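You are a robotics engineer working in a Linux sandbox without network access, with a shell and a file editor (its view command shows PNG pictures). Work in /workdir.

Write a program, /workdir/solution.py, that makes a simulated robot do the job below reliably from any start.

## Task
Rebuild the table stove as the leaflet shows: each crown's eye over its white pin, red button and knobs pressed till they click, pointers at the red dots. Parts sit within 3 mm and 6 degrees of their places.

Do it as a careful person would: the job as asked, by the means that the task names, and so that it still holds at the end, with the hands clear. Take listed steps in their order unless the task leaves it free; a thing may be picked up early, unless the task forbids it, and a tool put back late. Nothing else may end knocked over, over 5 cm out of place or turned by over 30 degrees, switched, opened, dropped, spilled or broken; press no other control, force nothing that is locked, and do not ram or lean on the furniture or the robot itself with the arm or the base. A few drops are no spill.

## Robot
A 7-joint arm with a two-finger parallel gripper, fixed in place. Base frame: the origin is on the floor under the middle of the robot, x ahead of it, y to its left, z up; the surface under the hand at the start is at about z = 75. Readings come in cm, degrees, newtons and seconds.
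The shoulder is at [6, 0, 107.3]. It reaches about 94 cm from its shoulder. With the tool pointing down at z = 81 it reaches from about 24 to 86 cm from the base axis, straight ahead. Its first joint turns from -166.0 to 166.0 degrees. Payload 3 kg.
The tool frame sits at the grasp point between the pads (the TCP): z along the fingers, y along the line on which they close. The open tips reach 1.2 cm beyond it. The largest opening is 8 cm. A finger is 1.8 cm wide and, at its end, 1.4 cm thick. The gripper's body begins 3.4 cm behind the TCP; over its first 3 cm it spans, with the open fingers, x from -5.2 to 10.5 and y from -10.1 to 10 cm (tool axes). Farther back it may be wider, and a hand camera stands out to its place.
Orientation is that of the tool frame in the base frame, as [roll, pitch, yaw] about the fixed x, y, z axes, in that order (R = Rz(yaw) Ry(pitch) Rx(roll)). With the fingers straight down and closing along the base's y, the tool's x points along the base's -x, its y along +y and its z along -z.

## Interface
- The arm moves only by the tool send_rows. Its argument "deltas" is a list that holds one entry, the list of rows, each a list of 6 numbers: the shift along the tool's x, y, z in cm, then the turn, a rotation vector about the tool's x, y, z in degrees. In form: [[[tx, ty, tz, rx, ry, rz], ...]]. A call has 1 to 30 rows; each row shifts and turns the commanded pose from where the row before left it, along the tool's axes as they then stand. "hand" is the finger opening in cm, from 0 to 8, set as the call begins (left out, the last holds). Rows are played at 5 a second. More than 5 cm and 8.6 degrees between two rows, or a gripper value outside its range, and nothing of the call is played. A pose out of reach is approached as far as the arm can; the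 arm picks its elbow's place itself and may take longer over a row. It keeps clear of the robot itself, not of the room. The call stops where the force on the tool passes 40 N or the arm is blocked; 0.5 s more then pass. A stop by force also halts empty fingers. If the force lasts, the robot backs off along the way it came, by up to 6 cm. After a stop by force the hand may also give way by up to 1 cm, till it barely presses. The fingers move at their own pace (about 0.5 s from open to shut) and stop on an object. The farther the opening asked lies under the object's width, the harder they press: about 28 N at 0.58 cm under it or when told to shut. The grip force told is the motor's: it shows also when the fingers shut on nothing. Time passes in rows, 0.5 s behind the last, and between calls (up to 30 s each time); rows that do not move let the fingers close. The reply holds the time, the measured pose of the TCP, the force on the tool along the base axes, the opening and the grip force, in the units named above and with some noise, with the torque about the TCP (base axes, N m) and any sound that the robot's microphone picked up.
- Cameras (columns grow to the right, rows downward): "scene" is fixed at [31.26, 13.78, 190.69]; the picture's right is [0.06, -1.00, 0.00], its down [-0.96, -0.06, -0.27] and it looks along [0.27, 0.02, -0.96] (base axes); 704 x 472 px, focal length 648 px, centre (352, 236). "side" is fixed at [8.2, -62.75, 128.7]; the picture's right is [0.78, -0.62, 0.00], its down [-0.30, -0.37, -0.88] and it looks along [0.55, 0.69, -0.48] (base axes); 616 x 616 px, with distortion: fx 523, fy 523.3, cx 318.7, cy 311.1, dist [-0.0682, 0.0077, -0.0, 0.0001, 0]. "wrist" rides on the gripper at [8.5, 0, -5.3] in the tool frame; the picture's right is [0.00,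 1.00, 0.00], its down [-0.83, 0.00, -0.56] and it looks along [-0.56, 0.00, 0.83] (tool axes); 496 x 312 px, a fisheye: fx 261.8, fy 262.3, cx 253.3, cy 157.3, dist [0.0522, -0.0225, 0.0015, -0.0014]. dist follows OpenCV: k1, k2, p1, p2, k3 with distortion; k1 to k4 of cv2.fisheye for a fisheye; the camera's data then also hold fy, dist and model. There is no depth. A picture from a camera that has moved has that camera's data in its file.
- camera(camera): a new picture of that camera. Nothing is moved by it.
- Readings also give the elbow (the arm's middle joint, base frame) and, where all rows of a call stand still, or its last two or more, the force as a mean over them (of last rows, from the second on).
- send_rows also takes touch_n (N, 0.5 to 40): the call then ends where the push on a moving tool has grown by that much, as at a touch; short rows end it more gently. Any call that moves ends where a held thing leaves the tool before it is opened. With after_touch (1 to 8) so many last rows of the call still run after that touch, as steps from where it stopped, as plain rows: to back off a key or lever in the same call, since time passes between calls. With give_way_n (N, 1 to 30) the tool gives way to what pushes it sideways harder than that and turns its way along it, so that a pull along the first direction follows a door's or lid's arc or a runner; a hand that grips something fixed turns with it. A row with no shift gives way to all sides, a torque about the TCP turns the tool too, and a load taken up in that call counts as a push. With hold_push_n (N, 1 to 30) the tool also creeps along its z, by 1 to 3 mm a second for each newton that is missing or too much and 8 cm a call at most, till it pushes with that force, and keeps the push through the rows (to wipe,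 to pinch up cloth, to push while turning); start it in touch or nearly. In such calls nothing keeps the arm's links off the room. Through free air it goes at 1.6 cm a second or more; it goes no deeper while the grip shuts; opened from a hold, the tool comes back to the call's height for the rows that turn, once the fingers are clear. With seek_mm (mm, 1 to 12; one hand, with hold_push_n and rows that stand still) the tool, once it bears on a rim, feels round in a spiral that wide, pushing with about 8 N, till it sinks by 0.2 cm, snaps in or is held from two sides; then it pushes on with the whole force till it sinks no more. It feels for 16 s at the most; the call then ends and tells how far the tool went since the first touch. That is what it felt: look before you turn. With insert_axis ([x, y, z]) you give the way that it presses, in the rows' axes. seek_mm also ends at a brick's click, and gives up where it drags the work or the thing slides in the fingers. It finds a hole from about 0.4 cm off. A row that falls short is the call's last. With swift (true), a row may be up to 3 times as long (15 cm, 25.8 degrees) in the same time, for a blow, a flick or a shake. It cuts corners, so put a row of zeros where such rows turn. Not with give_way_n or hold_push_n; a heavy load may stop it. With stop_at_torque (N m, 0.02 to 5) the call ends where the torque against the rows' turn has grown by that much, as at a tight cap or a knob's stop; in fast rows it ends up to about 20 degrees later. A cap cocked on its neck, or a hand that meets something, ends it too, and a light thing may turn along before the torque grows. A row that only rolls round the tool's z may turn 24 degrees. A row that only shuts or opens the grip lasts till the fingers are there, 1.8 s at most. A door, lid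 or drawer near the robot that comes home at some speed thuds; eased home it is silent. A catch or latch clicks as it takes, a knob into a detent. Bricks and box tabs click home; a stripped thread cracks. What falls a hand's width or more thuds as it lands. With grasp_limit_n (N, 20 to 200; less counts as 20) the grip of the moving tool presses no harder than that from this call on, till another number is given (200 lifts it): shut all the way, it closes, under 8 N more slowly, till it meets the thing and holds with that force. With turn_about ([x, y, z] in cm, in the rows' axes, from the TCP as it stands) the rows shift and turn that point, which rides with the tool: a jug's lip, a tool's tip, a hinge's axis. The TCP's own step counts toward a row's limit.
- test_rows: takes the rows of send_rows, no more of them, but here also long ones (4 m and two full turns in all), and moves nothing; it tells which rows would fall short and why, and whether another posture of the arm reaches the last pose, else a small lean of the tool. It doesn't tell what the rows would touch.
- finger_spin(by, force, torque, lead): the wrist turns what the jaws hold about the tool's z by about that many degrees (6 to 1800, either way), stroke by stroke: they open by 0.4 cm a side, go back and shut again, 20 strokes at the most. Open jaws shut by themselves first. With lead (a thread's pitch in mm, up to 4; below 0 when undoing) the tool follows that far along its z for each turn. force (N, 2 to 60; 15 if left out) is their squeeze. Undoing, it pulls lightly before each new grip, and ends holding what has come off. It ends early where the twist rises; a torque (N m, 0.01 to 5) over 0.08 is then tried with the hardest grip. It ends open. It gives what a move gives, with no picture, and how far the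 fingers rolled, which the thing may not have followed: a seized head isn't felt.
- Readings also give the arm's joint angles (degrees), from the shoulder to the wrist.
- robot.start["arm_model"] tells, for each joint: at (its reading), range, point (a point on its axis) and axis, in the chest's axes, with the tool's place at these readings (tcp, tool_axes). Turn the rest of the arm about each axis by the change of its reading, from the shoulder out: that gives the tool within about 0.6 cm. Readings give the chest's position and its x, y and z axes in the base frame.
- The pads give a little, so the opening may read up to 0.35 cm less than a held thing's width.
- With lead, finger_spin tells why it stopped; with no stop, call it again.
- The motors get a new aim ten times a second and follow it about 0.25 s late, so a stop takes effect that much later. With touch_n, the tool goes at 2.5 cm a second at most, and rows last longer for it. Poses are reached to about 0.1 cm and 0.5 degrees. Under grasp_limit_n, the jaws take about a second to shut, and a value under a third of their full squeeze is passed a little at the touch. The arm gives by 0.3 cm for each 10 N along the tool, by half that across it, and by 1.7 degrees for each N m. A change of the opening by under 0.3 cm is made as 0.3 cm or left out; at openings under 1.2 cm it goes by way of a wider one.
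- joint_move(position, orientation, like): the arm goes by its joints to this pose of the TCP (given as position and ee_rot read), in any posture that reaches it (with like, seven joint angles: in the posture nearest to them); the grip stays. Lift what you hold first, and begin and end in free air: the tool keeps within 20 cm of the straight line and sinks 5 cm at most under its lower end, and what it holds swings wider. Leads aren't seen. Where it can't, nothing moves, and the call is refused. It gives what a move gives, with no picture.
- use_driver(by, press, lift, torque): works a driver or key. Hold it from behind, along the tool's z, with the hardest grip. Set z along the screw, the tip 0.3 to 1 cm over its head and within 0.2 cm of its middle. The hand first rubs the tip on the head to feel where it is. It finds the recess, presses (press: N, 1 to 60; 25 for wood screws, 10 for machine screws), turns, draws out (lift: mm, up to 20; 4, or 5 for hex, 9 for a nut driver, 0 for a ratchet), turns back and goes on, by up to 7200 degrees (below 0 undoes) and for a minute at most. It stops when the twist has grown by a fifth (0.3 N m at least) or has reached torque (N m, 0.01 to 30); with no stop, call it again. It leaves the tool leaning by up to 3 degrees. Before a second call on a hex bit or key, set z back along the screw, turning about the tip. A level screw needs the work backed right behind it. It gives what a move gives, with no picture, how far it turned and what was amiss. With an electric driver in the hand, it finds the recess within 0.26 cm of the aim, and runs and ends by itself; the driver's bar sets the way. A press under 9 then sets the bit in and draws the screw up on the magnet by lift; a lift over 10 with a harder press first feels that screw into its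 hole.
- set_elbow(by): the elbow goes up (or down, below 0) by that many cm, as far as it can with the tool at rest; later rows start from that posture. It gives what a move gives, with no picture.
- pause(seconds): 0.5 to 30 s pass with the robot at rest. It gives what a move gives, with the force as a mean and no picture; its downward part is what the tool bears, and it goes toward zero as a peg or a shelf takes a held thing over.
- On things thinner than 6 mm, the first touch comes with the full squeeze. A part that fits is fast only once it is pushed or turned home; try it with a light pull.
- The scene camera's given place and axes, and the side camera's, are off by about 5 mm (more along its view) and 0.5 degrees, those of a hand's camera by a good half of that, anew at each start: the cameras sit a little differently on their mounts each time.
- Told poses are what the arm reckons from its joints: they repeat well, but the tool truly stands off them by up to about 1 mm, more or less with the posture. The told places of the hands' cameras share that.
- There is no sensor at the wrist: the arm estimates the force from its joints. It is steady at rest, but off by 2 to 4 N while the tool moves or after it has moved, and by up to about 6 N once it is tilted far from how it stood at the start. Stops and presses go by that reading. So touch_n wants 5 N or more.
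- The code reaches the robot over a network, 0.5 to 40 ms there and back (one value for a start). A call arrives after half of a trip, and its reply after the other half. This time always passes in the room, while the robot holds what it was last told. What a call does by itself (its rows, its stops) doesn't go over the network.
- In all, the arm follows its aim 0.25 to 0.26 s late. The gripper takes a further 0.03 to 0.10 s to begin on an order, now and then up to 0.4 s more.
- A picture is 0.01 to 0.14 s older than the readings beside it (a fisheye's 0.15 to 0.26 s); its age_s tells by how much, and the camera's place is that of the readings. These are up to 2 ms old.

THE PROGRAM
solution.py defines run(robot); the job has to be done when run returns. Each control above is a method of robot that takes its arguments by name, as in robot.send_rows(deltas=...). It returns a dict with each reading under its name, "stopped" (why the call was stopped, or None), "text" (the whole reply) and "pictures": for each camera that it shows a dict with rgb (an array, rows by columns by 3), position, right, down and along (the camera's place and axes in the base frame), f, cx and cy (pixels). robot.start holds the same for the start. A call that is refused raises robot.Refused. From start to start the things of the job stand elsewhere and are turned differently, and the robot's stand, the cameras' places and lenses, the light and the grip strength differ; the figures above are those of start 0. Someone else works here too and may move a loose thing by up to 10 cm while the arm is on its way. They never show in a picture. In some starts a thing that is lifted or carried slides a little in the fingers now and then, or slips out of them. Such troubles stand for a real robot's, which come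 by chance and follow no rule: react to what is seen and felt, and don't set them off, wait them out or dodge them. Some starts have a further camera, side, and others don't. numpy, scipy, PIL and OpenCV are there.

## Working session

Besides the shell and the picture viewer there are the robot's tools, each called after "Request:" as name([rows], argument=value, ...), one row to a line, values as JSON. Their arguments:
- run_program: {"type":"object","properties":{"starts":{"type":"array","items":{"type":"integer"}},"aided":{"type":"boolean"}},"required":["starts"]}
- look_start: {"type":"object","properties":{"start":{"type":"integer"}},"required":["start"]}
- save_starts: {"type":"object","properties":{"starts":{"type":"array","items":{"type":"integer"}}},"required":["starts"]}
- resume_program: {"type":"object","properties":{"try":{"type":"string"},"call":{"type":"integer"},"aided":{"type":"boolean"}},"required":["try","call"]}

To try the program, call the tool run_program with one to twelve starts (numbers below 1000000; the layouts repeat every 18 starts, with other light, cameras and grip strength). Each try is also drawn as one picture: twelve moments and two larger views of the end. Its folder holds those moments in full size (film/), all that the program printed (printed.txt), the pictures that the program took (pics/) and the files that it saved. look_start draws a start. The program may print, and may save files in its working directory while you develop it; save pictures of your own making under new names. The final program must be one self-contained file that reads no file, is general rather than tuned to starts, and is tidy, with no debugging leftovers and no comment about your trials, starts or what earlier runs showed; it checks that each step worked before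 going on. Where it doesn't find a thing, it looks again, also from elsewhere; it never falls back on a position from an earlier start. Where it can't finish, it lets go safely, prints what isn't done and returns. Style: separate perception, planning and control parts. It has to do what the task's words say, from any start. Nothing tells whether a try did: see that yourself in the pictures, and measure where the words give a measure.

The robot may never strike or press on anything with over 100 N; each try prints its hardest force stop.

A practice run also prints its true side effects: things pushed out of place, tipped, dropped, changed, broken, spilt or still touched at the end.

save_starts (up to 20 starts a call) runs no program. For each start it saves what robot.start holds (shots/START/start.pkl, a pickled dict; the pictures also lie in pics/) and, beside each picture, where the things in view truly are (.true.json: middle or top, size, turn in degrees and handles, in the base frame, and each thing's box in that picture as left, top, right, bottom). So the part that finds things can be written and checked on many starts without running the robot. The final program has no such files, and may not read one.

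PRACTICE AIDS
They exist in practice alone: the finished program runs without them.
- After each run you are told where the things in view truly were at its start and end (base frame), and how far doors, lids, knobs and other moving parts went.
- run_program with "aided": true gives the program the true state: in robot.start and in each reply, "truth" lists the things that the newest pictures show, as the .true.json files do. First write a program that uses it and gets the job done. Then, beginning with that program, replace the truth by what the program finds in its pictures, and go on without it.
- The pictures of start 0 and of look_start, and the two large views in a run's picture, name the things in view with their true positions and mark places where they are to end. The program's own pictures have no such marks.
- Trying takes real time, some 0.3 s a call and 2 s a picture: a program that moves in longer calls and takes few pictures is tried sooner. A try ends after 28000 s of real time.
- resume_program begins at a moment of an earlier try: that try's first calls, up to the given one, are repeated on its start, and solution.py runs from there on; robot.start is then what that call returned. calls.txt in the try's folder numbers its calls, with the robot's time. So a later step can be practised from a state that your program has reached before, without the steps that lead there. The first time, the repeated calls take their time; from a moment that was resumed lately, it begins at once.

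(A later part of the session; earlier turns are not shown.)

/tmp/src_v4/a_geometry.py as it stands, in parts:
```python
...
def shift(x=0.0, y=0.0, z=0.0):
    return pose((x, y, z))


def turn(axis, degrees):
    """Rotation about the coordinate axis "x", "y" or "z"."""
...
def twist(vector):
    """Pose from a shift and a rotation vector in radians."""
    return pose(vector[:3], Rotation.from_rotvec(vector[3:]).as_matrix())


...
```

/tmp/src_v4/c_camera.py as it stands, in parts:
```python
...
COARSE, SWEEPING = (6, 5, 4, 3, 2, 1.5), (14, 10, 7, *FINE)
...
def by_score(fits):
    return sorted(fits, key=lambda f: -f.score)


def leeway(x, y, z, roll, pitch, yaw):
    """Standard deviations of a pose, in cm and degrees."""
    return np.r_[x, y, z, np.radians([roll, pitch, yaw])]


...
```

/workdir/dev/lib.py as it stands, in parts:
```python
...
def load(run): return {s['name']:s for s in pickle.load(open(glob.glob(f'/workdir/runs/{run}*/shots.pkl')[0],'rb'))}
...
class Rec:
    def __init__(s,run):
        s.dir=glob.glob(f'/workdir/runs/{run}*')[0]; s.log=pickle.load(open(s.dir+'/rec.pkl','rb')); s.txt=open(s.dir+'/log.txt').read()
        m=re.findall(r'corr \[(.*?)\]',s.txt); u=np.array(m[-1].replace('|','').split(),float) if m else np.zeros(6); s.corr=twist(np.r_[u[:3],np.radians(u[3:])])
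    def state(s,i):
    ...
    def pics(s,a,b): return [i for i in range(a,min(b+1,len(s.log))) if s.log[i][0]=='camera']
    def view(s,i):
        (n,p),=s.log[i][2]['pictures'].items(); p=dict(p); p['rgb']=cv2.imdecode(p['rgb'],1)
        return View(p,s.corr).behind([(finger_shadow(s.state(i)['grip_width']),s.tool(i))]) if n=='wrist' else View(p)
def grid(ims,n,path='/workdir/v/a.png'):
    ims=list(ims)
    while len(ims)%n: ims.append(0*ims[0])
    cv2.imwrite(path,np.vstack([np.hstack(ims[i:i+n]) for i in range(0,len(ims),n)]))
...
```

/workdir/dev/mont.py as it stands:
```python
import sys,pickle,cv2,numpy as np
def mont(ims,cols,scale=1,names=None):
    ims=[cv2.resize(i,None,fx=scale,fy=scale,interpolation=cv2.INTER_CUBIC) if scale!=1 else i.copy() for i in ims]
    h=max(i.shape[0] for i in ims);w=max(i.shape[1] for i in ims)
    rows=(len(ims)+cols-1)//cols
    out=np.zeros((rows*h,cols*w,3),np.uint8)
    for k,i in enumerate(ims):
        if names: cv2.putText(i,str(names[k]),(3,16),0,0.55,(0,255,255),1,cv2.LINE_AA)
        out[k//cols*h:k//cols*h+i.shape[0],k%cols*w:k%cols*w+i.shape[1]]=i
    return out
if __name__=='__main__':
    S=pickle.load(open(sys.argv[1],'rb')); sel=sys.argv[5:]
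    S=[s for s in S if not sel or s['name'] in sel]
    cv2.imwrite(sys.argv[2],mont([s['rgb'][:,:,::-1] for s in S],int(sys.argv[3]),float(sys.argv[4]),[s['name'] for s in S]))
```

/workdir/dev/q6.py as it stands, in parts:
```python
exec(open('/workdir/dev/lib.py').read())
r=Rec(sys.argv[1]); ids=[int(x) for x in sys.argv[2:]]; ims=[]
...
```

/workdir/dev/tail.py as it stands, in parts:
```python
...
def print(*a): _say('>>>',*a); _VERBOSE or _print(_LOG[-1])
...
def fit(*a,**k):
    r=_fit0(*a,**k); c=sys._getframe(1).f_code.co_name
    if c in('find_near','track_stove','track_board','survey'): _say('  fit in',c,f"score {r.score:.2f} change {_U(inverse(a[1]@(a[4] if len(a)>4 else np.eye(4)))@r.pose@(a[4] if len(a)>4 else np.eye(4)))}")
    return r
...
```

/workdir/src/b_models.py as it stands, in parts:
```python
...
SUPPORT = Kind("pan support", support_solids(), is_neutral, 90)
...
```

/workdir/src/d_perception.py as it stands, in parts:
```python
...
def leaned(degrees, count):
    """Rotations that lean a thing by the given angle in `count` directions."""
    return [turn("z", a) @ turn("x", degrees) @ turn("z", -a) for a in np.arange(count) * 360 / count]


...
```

View /workdir/v/a.png

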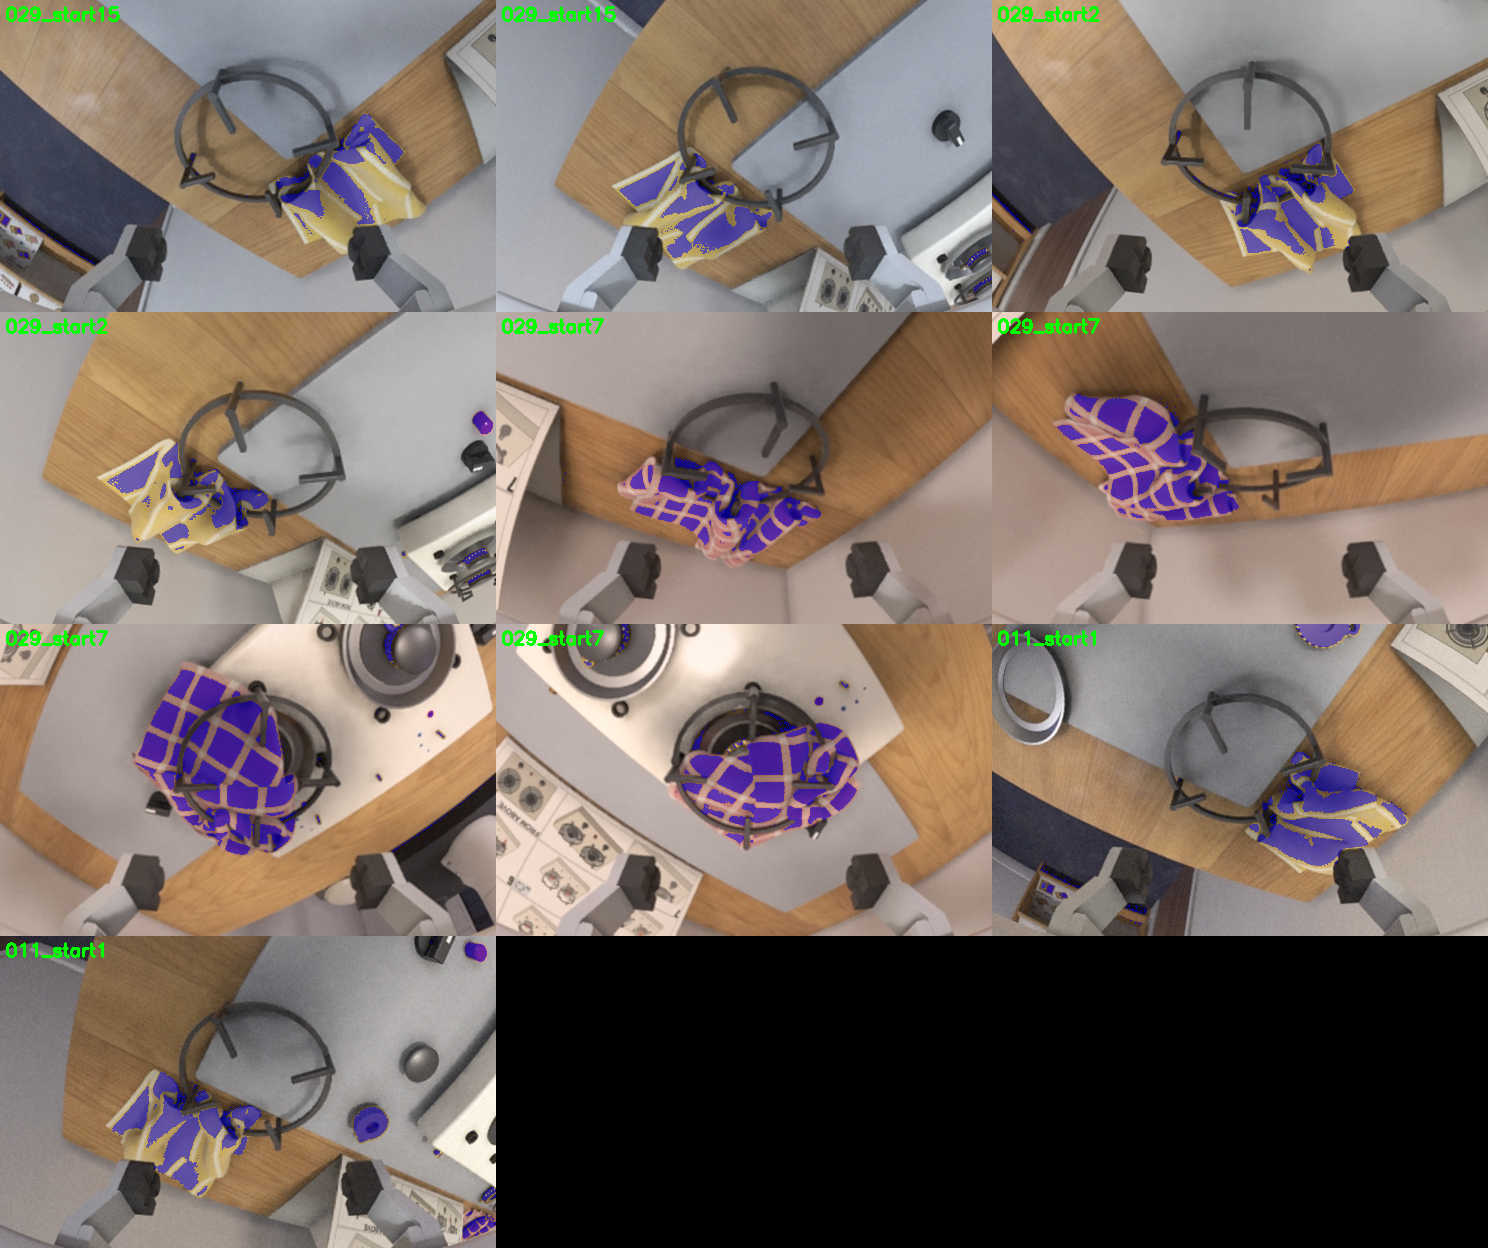

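```bash
cd /workdir; export OMP_NUM_THREADS=1 OPENBLAS_NUM_THREADS=1; cat > /tmp/a.py <<'E'
exec(open('/workdir/dev/lib.py').read())
out=[]
for d in sorted(glob.glob('runs/02[2389]_*'))+['runs/011_start1']:
    r=Rec.__new__(Rec); r.dir=d; r.txt=open(d+'/log.txt').read()
    L=re.findall(r'#(\d+) t\d+ examine (\w+) pan support at .*? -> True \((\S+) (\S+) (\S+) yaw (\S+) lean (\S+)\)',r.txt)[:2]
    if not L: continue
    r.log=pickle.load(open(d+'/rec.pkl','rb')); m=re.findall(r'corr \[(.*?)\]',r.txt); u=np.array(m[-1].replace('|','').split(),float); r.corr=twist(np.r_[u[:3],np.radians(u[3:])])
    for c,n,x,y,z,yaw,lean in L:
        ids=r.pics(0,int(c))[-2:]; vs=[r.view(i) for i in ids]
        G=shift(float(x),float(y),float(z))@turn('z',float(yaw))
        f=by_score(fit(SUPPORT.model,G@l,vs,leeway(.5,.5,.5,4,4,3),reaches=COARSE) for l in [np.eye(4),*leaned(float(lean),8)])[0]
        out.append((d[5:],n,f.pose,r.corr,[(r.log[i][2]['pictures']['wrist'],r.tool(i)) for i in ids]))
pickle.dump(out,open('dev/supviews.pkl','wb'))
E
python /tmp/a.py; cat > /tmp/b.py <<'E'
exec(open('/workdir/dev/lib.py').read())
out=pickle.load(open('dev/supviews.pkl','rb')); ims=[]
for name,n,T,corr,ps in out:
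    if (name,n) not in [('029_start15','right'),('029_start2','right'),('029_start7','left'),('011_start1','right'),('028_start17','right'),('028_start16','right'),('028_start14','right'),('028_start10','left'),('022_start3','right'),('022_start5','right'),('023_start11','right'),('022_start8','right')]: continue
    p,tool=ps[0]; rgb=cv2.imdecode(p['rgb'],1).astype(np.float32)
    hsv=cv2.cvtColor(cv2.GaussianBlur(rgb,(0,0),1.2)/255,cv2.COLOR_RGB2HSV); h=(hsv[...,0]+180)%360-180
    ok=(hsv[...,1]>0.25)&(hsv[...,2]>0.15)
    med=np.median(h[ok]); print(name,n,round(med,1),np.histogram(h[ok]-med,np.arange(-33,34,3))[0]//10)
    im=cv2.applyColorMap(np.clip((h-med)*5+128,0,255).astype(np.uint8),cv2.COLORMAP_JET); im[~ok]=(rgb[~ok].mean(1,keepdims=True)*0.6).astype(np.uint8); cv2.putText(im,name,(5,20),0,.6,(255,255,255),2); ims.append(im)
grid(ims[:12],3)
E
python /tmp/b.py
```

```text
022_start3 right 33.3 [   0    1    2    4    4    3    8   47    7   77 2061 1549  104  192
  357   22    0    0    0    0    0    0]
022_start5 right 30.6 [   0    0    0    0    0    0    0    1   13  198 2112 1370  128   69
  328  416   11    0    0    0    0    0]
022_start8 right 30.1 [   3    2    2    1    7   43    1    0    3  328 1846 2453  336   44
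  155  457  199    0    0    0    0    0]
023_start11 right 30.9 [   0    0    1   19   13    0    0    1   10   69 1999 1465  154  114
  420   51    0    0    0    0    0    0]
028_start10 left 29.0 [   0   65  365  211   93   28   19   17   23   90 1006 1920    1    0
    0    0    0    0    0    0    0    0]
028_start14 right 29.2 [   0    2   11   39   46   60  141   71   24  113 2122 2275  222   93
  375  237    7    0    0    0    0    0]
028_start16 right 32.3 [  20   27   31    6    2    2    2    3    9   59 2017 1652   43   89
  373  238    0    0    0    0    0    0]
028_start17 right 28.7 [   0    0    3    8   11   11   39   24  120  299 2586 2267   65  171
  504  152    0    0    0    0    0    0]
029_start15 right 30.6 [   3    2    1    1    2    2    2    0    3  217 2021 2390  259   54
  184  434  335    2    0    0    0    0]
029_start2 right 30.6 [   0    0    0   12   65   51   96  178   49  107 2604 2184   89  154
  571  166    0    0    0    0    0    0]
029_start7 left 25.5 [   0    0    0  126  413  294  154   97  323 1321  751 3477    3    0
    0    0    0    0    0    0    0    0]
029_start7 left 25.9 [   0    0    1  617  587  374  326  113  108  381  497 2151  825   28
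    5    0    0    0    0    0    0    0]
011_start1 right 29.3 [   2    8   15   22   32   44   30   17   34  231 2171 1727   96  180
  651  272    0    0    0    0    0    0]
```

View /workdir/v/a.png

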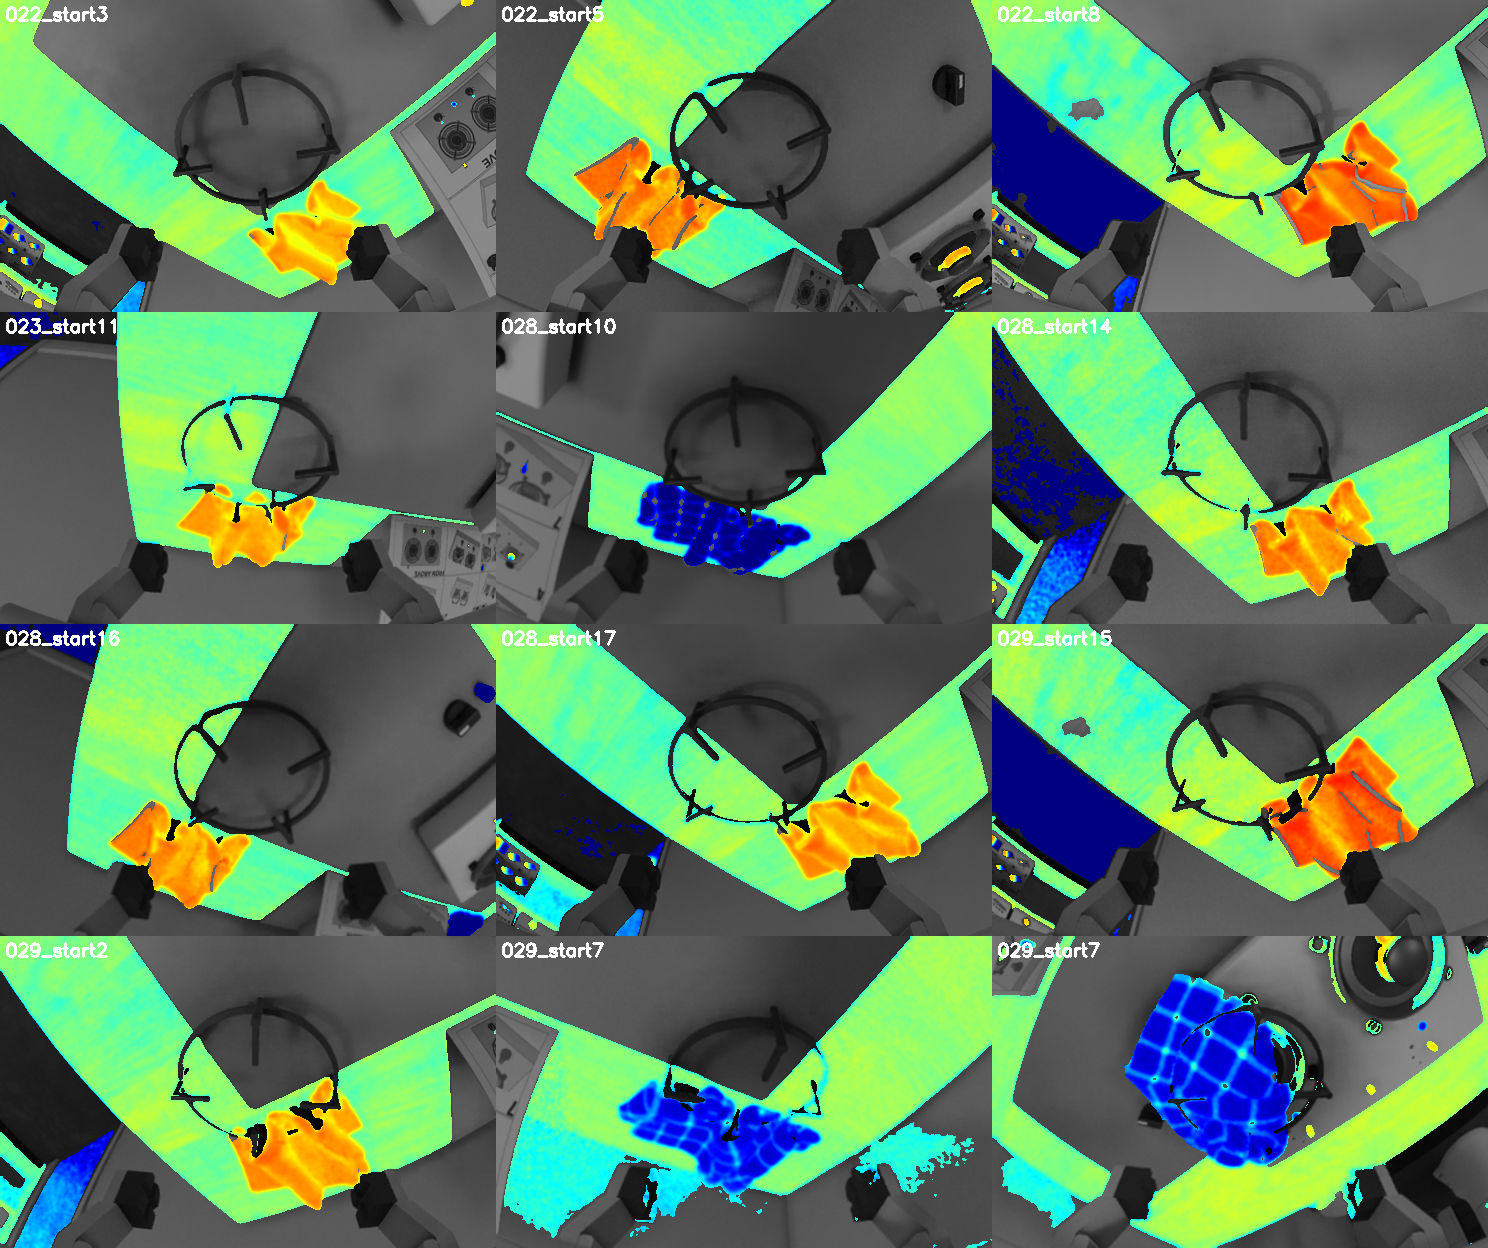

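```bash
cd /workdir && ls . dev src && wc -l src/* && cat build.sh && cat src/0_head.py src/a_geometry.py src/b_models.py
```

```text
.:
build.sh
dev
pics
runs
shots
solution.py
src
start0
v

dev:
crops.py
e1.py
e2.py
e3.py
e4.py
e5.py
ed.py
lib.py
mk.py
mkplaces.py
mont.py
p1.py
p10.py
p2.py
p3.py
p4.py
p5.py
p6.py
p7.py
p8.py
p9.py
places.pkl
q1.py
q2.py
q3.py
q4.py
q5.py
q6.py
r1.py
r2.py
r3.py
r4.py
r5.py
shapefit.py
snap
snap1.py
stove.pkl
supviews.pkl
t1.py
t2.py
t3.py
t4.py
t5.py
t6.py
tail.py
x1.py
x2.py
x_e.py
x_nap.py
x_res.py
xbase.py

src:
0_head.py
a_geometry.py
b_models.py
c_camera.py
d_perception.py
e_planning.py
f_control.py
g_task.py
   19 src/0_head.py
  285 src/a_geometry.py
  145 src/b_models.py
  261 src/c_camera.py
  399 src/d_perception.py
  359 src/e_planning.py
  134 src/f_control.py
  491 src/g_task.py
 2093 total
#!/bin/bash
cd /workdir
python - "$@" <<'P'
import glob,sys
parts=[open(f).read().strip('\n') for f in sorted(glob.glob('src/*.py'))]
if len(sys.argv)>1: parts.append(open('dev/tail.py').read())
open('solution.py','w').write('\n\n\n'.join(parts)+'\n')
P
python -c "
import time;t=time.time()
import solution;print('import',round(time.time()-t,1))"
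"""Rebuild the table stove in the leaflet's order.

The things are found by fitting edge models to the pictures of the scene camera
and the wrist camera.  Each part is taken with a grasp that also suits its seat,
measured in the hand, seated by touch and checked by sight.
"""

import collections
import copy
import functools
import itertools
import math
from typing import NamedTuple

import cv2
import numpy as np
from numpy.lib.stride_tricks import sliding_window_view
from scipy.ndimage import maximum_filter1d
from scipy.spatial.transform import Rotation
# ============================================================================
# Geometry: rigid poses and solids (lengths in cm, poses as 4 x 4 matrices)
# ============================================================================

UP = np.array([0.0, 0.0, 1.0])


def pose(position=(0, 0, 0), rotation=None):
    T = np.eye(4)
    T[:3, 3] = position
    if rotation is not None:
        T[:3, :3] = rotation
    return T


def shift(x=0.0, y=0.0, z=0.0):
    return pose((x, y, z))


def turn(axis, degrees):
    """Rotation about the coordinate axis "x", "y" or "z"."""
    c, s = math.cos(math.radians(degrees)), math.sin(math.radians(degrees))
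    i, j = {"x": (1, 2), "y": (2, 0), "z": (0, 1)}[axis]
    T = np.eye(4)
    T[i, i], T[i, j], T[j, i], T[j, j] = c, -s, s, c
    return T


def twist(vector):
    """Pose from a shift and a rotation vector in radians."""
    return pose(vector[:3], Rotation.from_rotvec(vector[3:]).as_matrix())


def untwist(T):
    return np.r_[T[:3, 3], Rotation.from_matrix(T[:3, :3]).as_rotvec()]


def rigid(T):
    """The pose without the rounding errors that long products gather."""
    return twist(untwist(T))


def inverse(T):
    return pose(-T[:3, :3].T @ T[:3, 3], T[:3, :3].T)


def carry(T, points):
    return np.asarray(points) @ T[:3, :3].T + T[:3, 3]


def unit(v):
    return v / (np.linalg.norm(v, axis=-1, keepdims=True) + 1e-12)


def gap(A, B):
    """Distance (cm) and angle (degrees) between two poses."""
    d = untwist(inverse(A) @ B)
    return np.linalg.norm(d[:3]), math.degrees(np.linalg.norm(d[3:]))


def angle_between(a, b):
    return math.degrees(math.acos(np.clip(unit(a) @ unit(b), -1, 1)))


def lean_of(T):
    return angle_between(T[:3, 2], UP)


def yaw_of(T):
    return math.degrees(math.atan2(T[1, 0] - T[0, 1], T[0, 0] + T[1, 1]))


def wrap(degrees, period=360.0):
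    return (degrees + period / 2) % period - period / 2


def blend(A, B, share):
    return A @ twist(untwist(inverse(A) @ B) * share)


def spread(length, step):
    """Evenly spaced shares of an interval, about one step apart."""
    n = max(1, int(length / step + 0.6))
    return (np.arange(n) + 0.5) / n


class Solid:
    """A piece of a model, placed by `frame`.

    `tone` tells whether its outline is darker (-1) or lighter (+1) than what
    lies behind it (0: either); `trust` weighs its edges in a fit.  `edges`
    gives rows of point, tangent, outward direction and an outline flag.
    """

    def __init__(self, frame, tone, trust):
        self.frame = np.eye(4) if frame is None else frame
        self.back = inverse(self.frame)
        self.tone, self.trust = tone, trust

    def moved(self, T):
        solid = copy.copy(self)
        solid.frame, solid.back = T @ self.frame, inverse(T @ self.frame)
        return solid


class Lathe(Solid):
    """A turned solid; its (radius, height) profile runs counter-clockwise."""

    def __init__(self, profile, frame=None, tone=0, trust=1.0, creases=()):
        super().__init__(frame, tone, trust)
        self.start = np.array(profile, float)
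        self.run = np.roll(self.start, -1, axis=0) - self.start
        self.normal = unit(self.run[:, ::-1] * [1, -1])
        self.creases = creases
        low, high = self.start[:, 1].min(), self.start[:, 1].max()
        self.middle = np.array([0, 0, (low + high) / 2])
        self.bound = math.hypot(self.start[:, 0].max(), (high - low) / 2)

    def edges(self, eye, step):
        rows = []
        for k, (r, z) in enumerate(self.start):
            if r > 0:
                rows.append(self._rim(k, r, z, eye, step))
            if abs(self.run[k, 1]) > 1e-6 and r + self.run[k, 0] / 2 > 0:
                rows.append(self._limbs(k, eye, step))
        return np.vstack(rows)

    def _rim(self, k, r, z, eye, step):
        a = 2 * np.pi * spread(max(2 * np.pi * r, 10 * step), step)
        radial = np.c_[np.cos(a), np.sin(a), 0 * a]
        point = radial * r + UP * z
        n0, n1 = (radial * n[0] + UP * n[1] for n in (self.normal[k - 1], self.normal[k]))
        front0, front1 = (np.sum(n * (eye - point), axis=1) > 0 for n in (n0, n1))
        outline = front0 != front1
        keep = outline | (front0 & front1 & (k in self.creases))
        along = np.c_[-radial[:, 1], radial[:, 0], 0 * a]
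        return np.c_[point, along, unit(n0 + n1), outline][keep]

    def _limbs(self, k, eye, step):
        (r, z), (nr, nz) = self.start[k], self.normal[k]
        cosine = (nr * r + nz * (z - eye[2])) / (nr * math.hypot(*eye[:2]) + 1e-9)
        length = np.linalg.norm(self.run[k])
        if abs(cosine) >= 1 or nr < 0 or length < step / 2:
            return np.empty((0, 10))
        rows, share = [], spread(length, step)[:, None]
        for side in (-1, 1):
            a = math.atan2(eye[1], eye[0]) + side * math.acos(cosine)
            radial = np.array([math.cos(a), math.sin(a), 0])
            run = radial * self.run[k, 0] + UP * self.run[k, 1]
            rest = np.r_[unit(run), radial * nr + UP * nz, 1]
            rows.append(np.c_[radial * r + UP * z + share * run, np.tile(rest, (len(share), 1))])
        return np.vstack(rows)

    def hides(self, points, eye):
        """Which points the solid hides from the eye."""
        p, d = points[:, :, None], (eye - points)[:, :, None]
        (r0, z0), (dr, dz) = self.start.T, self.run.T
        dz = np.where(np.abs(dz) < 1e-4, 1e-4, dz)
        a, b = r0 + dr / dz * (p[:, 2] - z0), dr / dz * d[:, 2]
        qa = d[:, 0] ** 2 + d[:, 1] ** 2 - b * b
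        qb = p[:, 0] * d[:, 0] + p[:, 1] * d[:, 1] - a * b
        square = qb * qb - qa * (p[:, 0] ** 2 + p[:, 1] ** 2 - a * a)
        root = np.sqrt(np.maximum(square, 0))
        hit = np.zeros(len(points), bool)
        for sign in (-1, 1):
            t = (sign * root - qb) / (qa + 1e-12)
            share = (p[:, 2] + t * d[:, 2] - z0) / dz
            hit |= ((square > 0) & (t > 0) & (t < 1) & (share >= 0) & (share <= 1)).any(axis=1)
        return hit

    def distance(self, points):
        """Signed distance of points from the surface."""
        q = np.c_[np.hypot(points[:, 0], points[:, 1]), points[:, 2]][:, None] - self.start
        share = np.clip((q * self.run).sum(2) / (self.run ** 2).sum(1), 0, 1)
        far = np.linalg.norm(q - share[:, :, None] * self.run, axis=2)
        far[:, self.start[:, 0] + self.run[:, 0] / 2 <= 0] = np.inf
        rise = q[:, :, 1] / np.where(self.run[:, 1] == 0, 1e-12, self.run[:, 1])
        crossings = ((rise >= 0) & (rise < 1) & (q[:, :, 0] < rise * self.run[:, 0])).sum(1)
        return far.min(1) * np.where(crossings % 2, -1, 1)

    def skin(self, step):
        """Points spread over the surface."""
        rows = []
        for start, run in zip(self.start, self.run):
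            count = math.ceil(np.linalg.norm(run) / step)
            for r, z in start + np.arange(count)[:, None] / count * run:
                a = 2 * np.pi * spread(2 * np.pi * r + step, step)
                rows.append(np.c_[r * np.cos(a), r * np.sin(a), z + 0 * a])
        return np.vstack(rows)


class Box(Solid):
    """A box between two corners of its frame."""

    def __init__(self, low, high, frame=None, tone=0, trust=1.0, creases=False):
        super().__init__(frame, tone, trust)
        self.middle = (np.array(high, float) + low) / 2
        self.half = np.abs(np.array(high, float) - low) / 2
        self.bound = np.linalg.norm(self.half)
        self.creases = creases

    def edges(self, eye, step):
        rows, axes = [np.empty((0, 10))], np.eye(3)
        for k, si, sj in itertools.product(range(3), (-1, 1), (-1, 1)):
            i, j = (k + 1) % 3, (k + 2) % 3
            out = si * axes[i] + sj * axes[j]
            centre = self.middle + out * self.half
            front_i, front_j = si * (eye - centre)[i] > 0, sj * (eye - centre)[j] > 0
            outline = front_i != front_j
            if (outline or (front_i and self.creases)) and self.half[k] > step / 4:
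                offset = (2 * spread(2 * self.half[k], step) - 1)[:, None] * self.half[k]
                rest = np.r_[axes[k], unit(out), outline]
                rows.append(np.c_[centre + offset * axes[k], np.tile(rest, (len(offset), 1))])
        return np.vstack(rows)

    def hides(self, points, eye):
        d = eye - points
        d[np.abs(d) < 1e-9] = 1e-9
        t0, t1 = (self.middle - self.half - points) / d, (self.middle + self.half - points) / d
        enter, leave = np.minimum(t0, t1).max(1), np.maximum(t0, t1).min(1)
        return (enter < leave) & (leave > 0) & (enter < 1)

    def distance(self, points):
        q = np.abs(points - self.middle) - self.half

    def skin(self, step):
        ticks = [np.linspace(-1, 1, math.ceil(2 * h / step) + 1) for h in self.half]
        grid = np.stack(np.meshgrid(*ticks), -1).reshape(-1, 3)
        return self.middle + grid[np.abs(grid).max(1) > 0.999] * self.half


def disc(radius, low, high, **look):
    return Lathe([(0, low), (radius, low), (radius, high), (0, high)], **look)


def tube(inner, outer, low, high, **look):
    return Lathe([(inner, low), (outer, low), (outer, high), (inner, high)], **look)


class Model:
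    """Solids that move as one."""

    def __init__(self, solids):
        self.solids = solids
        self.centres = np.array([carry(s.frame, s.middle) for s in solids])
        self.bounds = np.array([s.bound for s in solids])
        self.bound = (np.linalg.norm(self.centres, axis=1) + self.bounds).max()

    def edges(self, eye, step):
        """Edge samples facing the eye: point, tangent, outward, tone, trust."""
        rows = []
        for s in self.solids:
            if s.trust > 0:
                e, R = s.edges(carry(s.back, eye), step), s.frame[:3, :3]
                rows.append(np.c_[carry(s.frame, e[:, :3]), e[:, 3:6] @ R.T, e[:, 6:9] @ R.T,
                                  e[:, 9] * s.tone, s.trust * (0.5 + 0.5 * e[:, 9])])
        return np.vstack(rows)

    def hides(self, points, eye):
        hidden = np.zeros(len(points), bool)
        rays, offsets = unit(points - eye), self.centres - eye
        aside = (offsets ** 2).sum(1) - (rays @ offsets.T) ** 2
        for s, near in zip(self.solids, (aside < self.bounds ** 2).T):
            near = near & ~hidden
            if near.any():
                hidden[near] = s.hides(carry(s.back, points[near]), carry(s.back, eye))
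        return hidden

    def distance(self, points, limit):
        """Distance of each point from the model, up to a limit."""
        least = np.full(len(points), float(limit))
        for s, centre in zip(self.solids, self.centres):
            near = ((points - centre) ** 2).sum(1) < (s.bound + limit) ** 2
            if near.any():
                least[near] = np.minimum(least[near], s.distance(carry(s.back, points[near])))
        return least

    def skin(self, step):
        return np.vstack([carry(s.frame, s.skin(step)) for s in self.solids])


@functools.cache
def cloud_of(model, step):
    return model.skin(step)
# ============================================================================
# Models: the stove, its parts, the things around it and the hand
# ============================================================================
# The stove's frame lies in the middle of its top, y towards the burners.  A
# part's frame lies in the middle of its foot, y towards its eye or pointer.

TABLE_LEVEL = 75.0
STOVE_HALF, STOVE_HEIGHT = np.array([18.0, 12.0]), 5.55
BOARD_HALF, BOARD_HEIGHT = np.array([43.0, 16.5]), 1.2
LARGE_BURNER, SMALL_BURNER = shift(-8.8, 3.3), shift(8.8, 3.3)
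KNOB_SPINDLES, BUTTON_SPINDLE = (shift(-8.8, -8.4), shift(8.8, -8.4)), shift(0, -8.4)
QUARTERS = [turn("z", angle) for angle in (45, 135, 225, 315)]


def burner(frame, cup, bore, pin):
    cup_profile = [(bore, 0.4), (cup, 0.4), (cup, 1.4), (bore, 1.4)]
    return [disc(3.9, 0, 0.4, frame=frame, tone=-1),
            Lathe(cup_profile, frame, trust=0.6, creases=(2, 3)),
            disc(0.22, 0.4, 2.0, frame=frame @ shift(y=pin), trust=0.6),
            *(tube(0.475, 0.8, 0, 0.7, frame=frame @ q @ shift(7), tone=-1) for q in QUARTERS)]


def spindle(frame, height):
    return Lathe([(0, 0), (0.3, 0), (0.3, height - 0.1), (0.2, height), (0, height)], frame, tone=-1)


def dial(frame):
    dots = ((90, 2.75, 0.46), (150, 2.55, 0.27), (185, 2.55, 0.2), (220, 2.55, 0.155))
    return [spindle(frame, 1.4),
            *(disc(r, 0, 0.02, frame=frame @ turn("z", a) @ shift(d), tone=-1) for a, d, r in dots)]


def slab(half, low, high, **look):
    return Box((*-half, low), (*half, high), **look)


FITTINGS = Model([*burner(LARGE_BURNER, 2.2, 1.6, 3.3), *burner(SMALL_BURNER, 1.8, 1.21, 2.6),
                  *dial(KNOB_SPINDLES[0]), *dial(KNOB_SPINDLES[1]), spindle(BUTTON_SPINDLE, 1.0)])
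STOVE_BODY = Model([slab(STOVE_HALF, -STOVE_HEIGHT, 0), Box((10.3, 12, -4), (11.7, 13.8, -1.6), trust=0)])
STOVE_SKETCH = Model([*FITTINGS.solids, slab(STOVE_HALF, -0.4, -0.1)])
BOARD = Model([slab(BOARD_HALF, -BOARD_HEIGHT, 0)])
TABLE = Model([Box((-200, -200, 0), (200, 200, TABLE_LEVEL))])
LEAFLET = Model([Box((-21, 0, -0.2), (21, 31, 0), turn("x", 62))])


def ring_solids():
    profile = [(4.07, 0), (5.15, 0), (5.965, 1.55), (5.71, 1.55), (4.93, 0.25), (4.07, 0.25)]
    return [Lathe(profile, creases=(2, 3, 4, 5))]


def crown_solids(radius, spigot, hole, eye):
    profile = [(0, 0), (spigot, 0), (spigot, 0.9), (radius, 0.9), (radius, 1.3), (radius - 0.025, 2.1),
               (hole, 2.1), (hole, 1.3), (0, 1.3)]
    return [Lathe(profile, creases=(6,)), tube(0.34, 0.66, 0.88, 1.3, frame=shift(y=eye), trust=2.0)]


def lid_solids(radius, spigot):
    profile = [(0, 0), (spigot, 0), (spigot, 0.7), (radius, 0.7), (radius, 1.39), (radius - 0.5, 1.48), (0, 1.5)]
    return [Lathe(profile)]


def support_solids():
    posts = [disc(0.345, 0, 4.62, frame=q @ shift(7.02), tone=-1) for q in QUARTERS]
    arms = [Box((3.65, -0.23, 3.95), (7, 0.23, 4.56), q, tone=-1) for q in QUARTERS]
    return [tube(6.75, 7.25, 1.7, 2.34, tone=-1), *posts, *arms]


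def knob_solids():
    return [disc(1.8, 0, 0.8, tone=-1),
            Box((-0.6, -1.7, 0.8), (0.6, 1.7, 1.5), tone=-1, trust=0.3),
            Box((-0.55, -1.68, 1.5), (0.55, 1.68, 2.5), tone=-1),
            Box((-0.18, 0.3, 2.53), (0.18, 1.55, 2.55), tone=1, trust=3.0)]


def button_solids():
    profile = [(0.38, 0), (0.895, 0), (0.895, 1.62), (0.7, 1.8), (0, 1.8), (0, 1.0), (0.3, 1.0), (0.3, 0.1)]
    return [Lathe(profile, creases=(0,))]


def is_neutral(r, g, b):
    return np.abs(r - b) < 0.2 * (r + b) + 6


def is_brass(r, g, b):
    return (g - b > 0.36 * (g + b)) & (r - g < 0.27 * (r + g)) & (r > g)


def is_red(r, g, b):
    return r - g > 0.29 * (r + g)


class Kind:
    """A kind of part: a round core, marks that show its turn, and after how many degrees these repeat."""

    def __init__(self, name, solids, hue, period=0):
        self.name, self.hue, self.period = name, hue, period
        self.model, self.core = Model(solids), Model(solids[:1])
        self.marks = Model(solids[1:]) if period else None
        self.cloud = self.model.skin(0.35)
        self.middle = self.core.centres[0]
        self.radius = np.hypot(*self.core.skin(1).T[:2]).max()
        self.wide = self.radius > 5


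RING = Kind("drip ring", ring_solids(), is_neutral)
LARGE_CROWN = Kind("large crown", crown_solids(2.8, 1.47, 1.25, 3.3), is_brass, 360)
SMALL_CROWN = Kind("small crown", crown_solids(2.1, 1.07, 0.86, 2.6), is_brass, 360)
LARGE_LID = Kind("large lid", lid_solids(2.79, 1.15), is_neutral)
SMALL_LID = Kind("small lid", lid_solids(2.09, 0.77), is_neutral)
SUPPORT = Kind("pan support", support_solids(), is_neutral, 90)
KNOB = Kind("knob", knob_solids(), is_neutral, 360)
BUTTON = Kind("red button", button_solids(), is_red)

LEAFLET_STEPS = [
    ("left drip ring", RING, LARGE_BURNER), ("right drip ring", RING, SMALL_BURNER),
    ("large crown", LARGE_CROWN, LARGE_BURNER @ shift(z=0.45)),
    ("small crown", SMALL_CROWN, SMALL_BURNER @ shift(z=0.45)),
    ("large lid", LARGE_LID, LARGE_BURNER @ shift(z=1.78)),
    ("small lid", SMALL_LID, SMALL_BURNER @ shift(z=1.78)),
    ("left pan support", SUPPORT, LARGE_BURNER), ("right pan support", SUPPORT, SMALL_BURNER),
    ("left knob", KNOB, KNOB_SPINDLES[0]), ("right knob", KNOB, KNOB_SPINDLES[1]),
    ("red button", BUTTON, BUTTON_SPINDLE)]


@functools.cache
def fingers(opening):
    sides = [(s * opening / 2, s) for s in (-1, 1)]
    return Model([*(Box((-0.9, y, -0.6), (0.9, y + 1.4 * s, 1.2)) for y, s in sides),
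                  *(Box((-1.05, y + 0.8 * s, -3.4), (1.05, y + 2.65 * s, -0.6)) for y, s in sides)])


def finger_shadow(opening):
    """The fingers with a margin, for masking them out of pictures."""
    sides = [(s * opening / 2, s) for s in (-1, 1)]
    return Model([*(Box((-1.0, y - 0.1 * s, -1.2), (1.0, y + 1.55 * s, 1.3)) for y, s in sides),
                  *(Box((-1.2, y + 0.3 * s, -4.0), (1.2, y + 2.9 * s, -0.8)) for y, s in sides)])


PALM = Model([Box((-2.05, -10.2, -6.5), (2.05, 10.2, -3.4)),
              Box((-2.5, -10.3, -13.5), (2.5, 10.3, -6.5)),
              Box((-5.2, -1.5, -8.3), (-2.5, 1.5, -4.6)),
              Box((-1.4, -1.4, -2.7), (1.4, 1.4, 0.2), shift(8.6, 0, -5.45) @ turn("y", -34.3)),
              Box((2.5, -0.6, -9.8), (9, 0.6, -6.5)),
              Box((-3.7, -9.5, -14.5), (3.7, 0, -10.3)),
              disc(4.7, -30, -10.3)])
```

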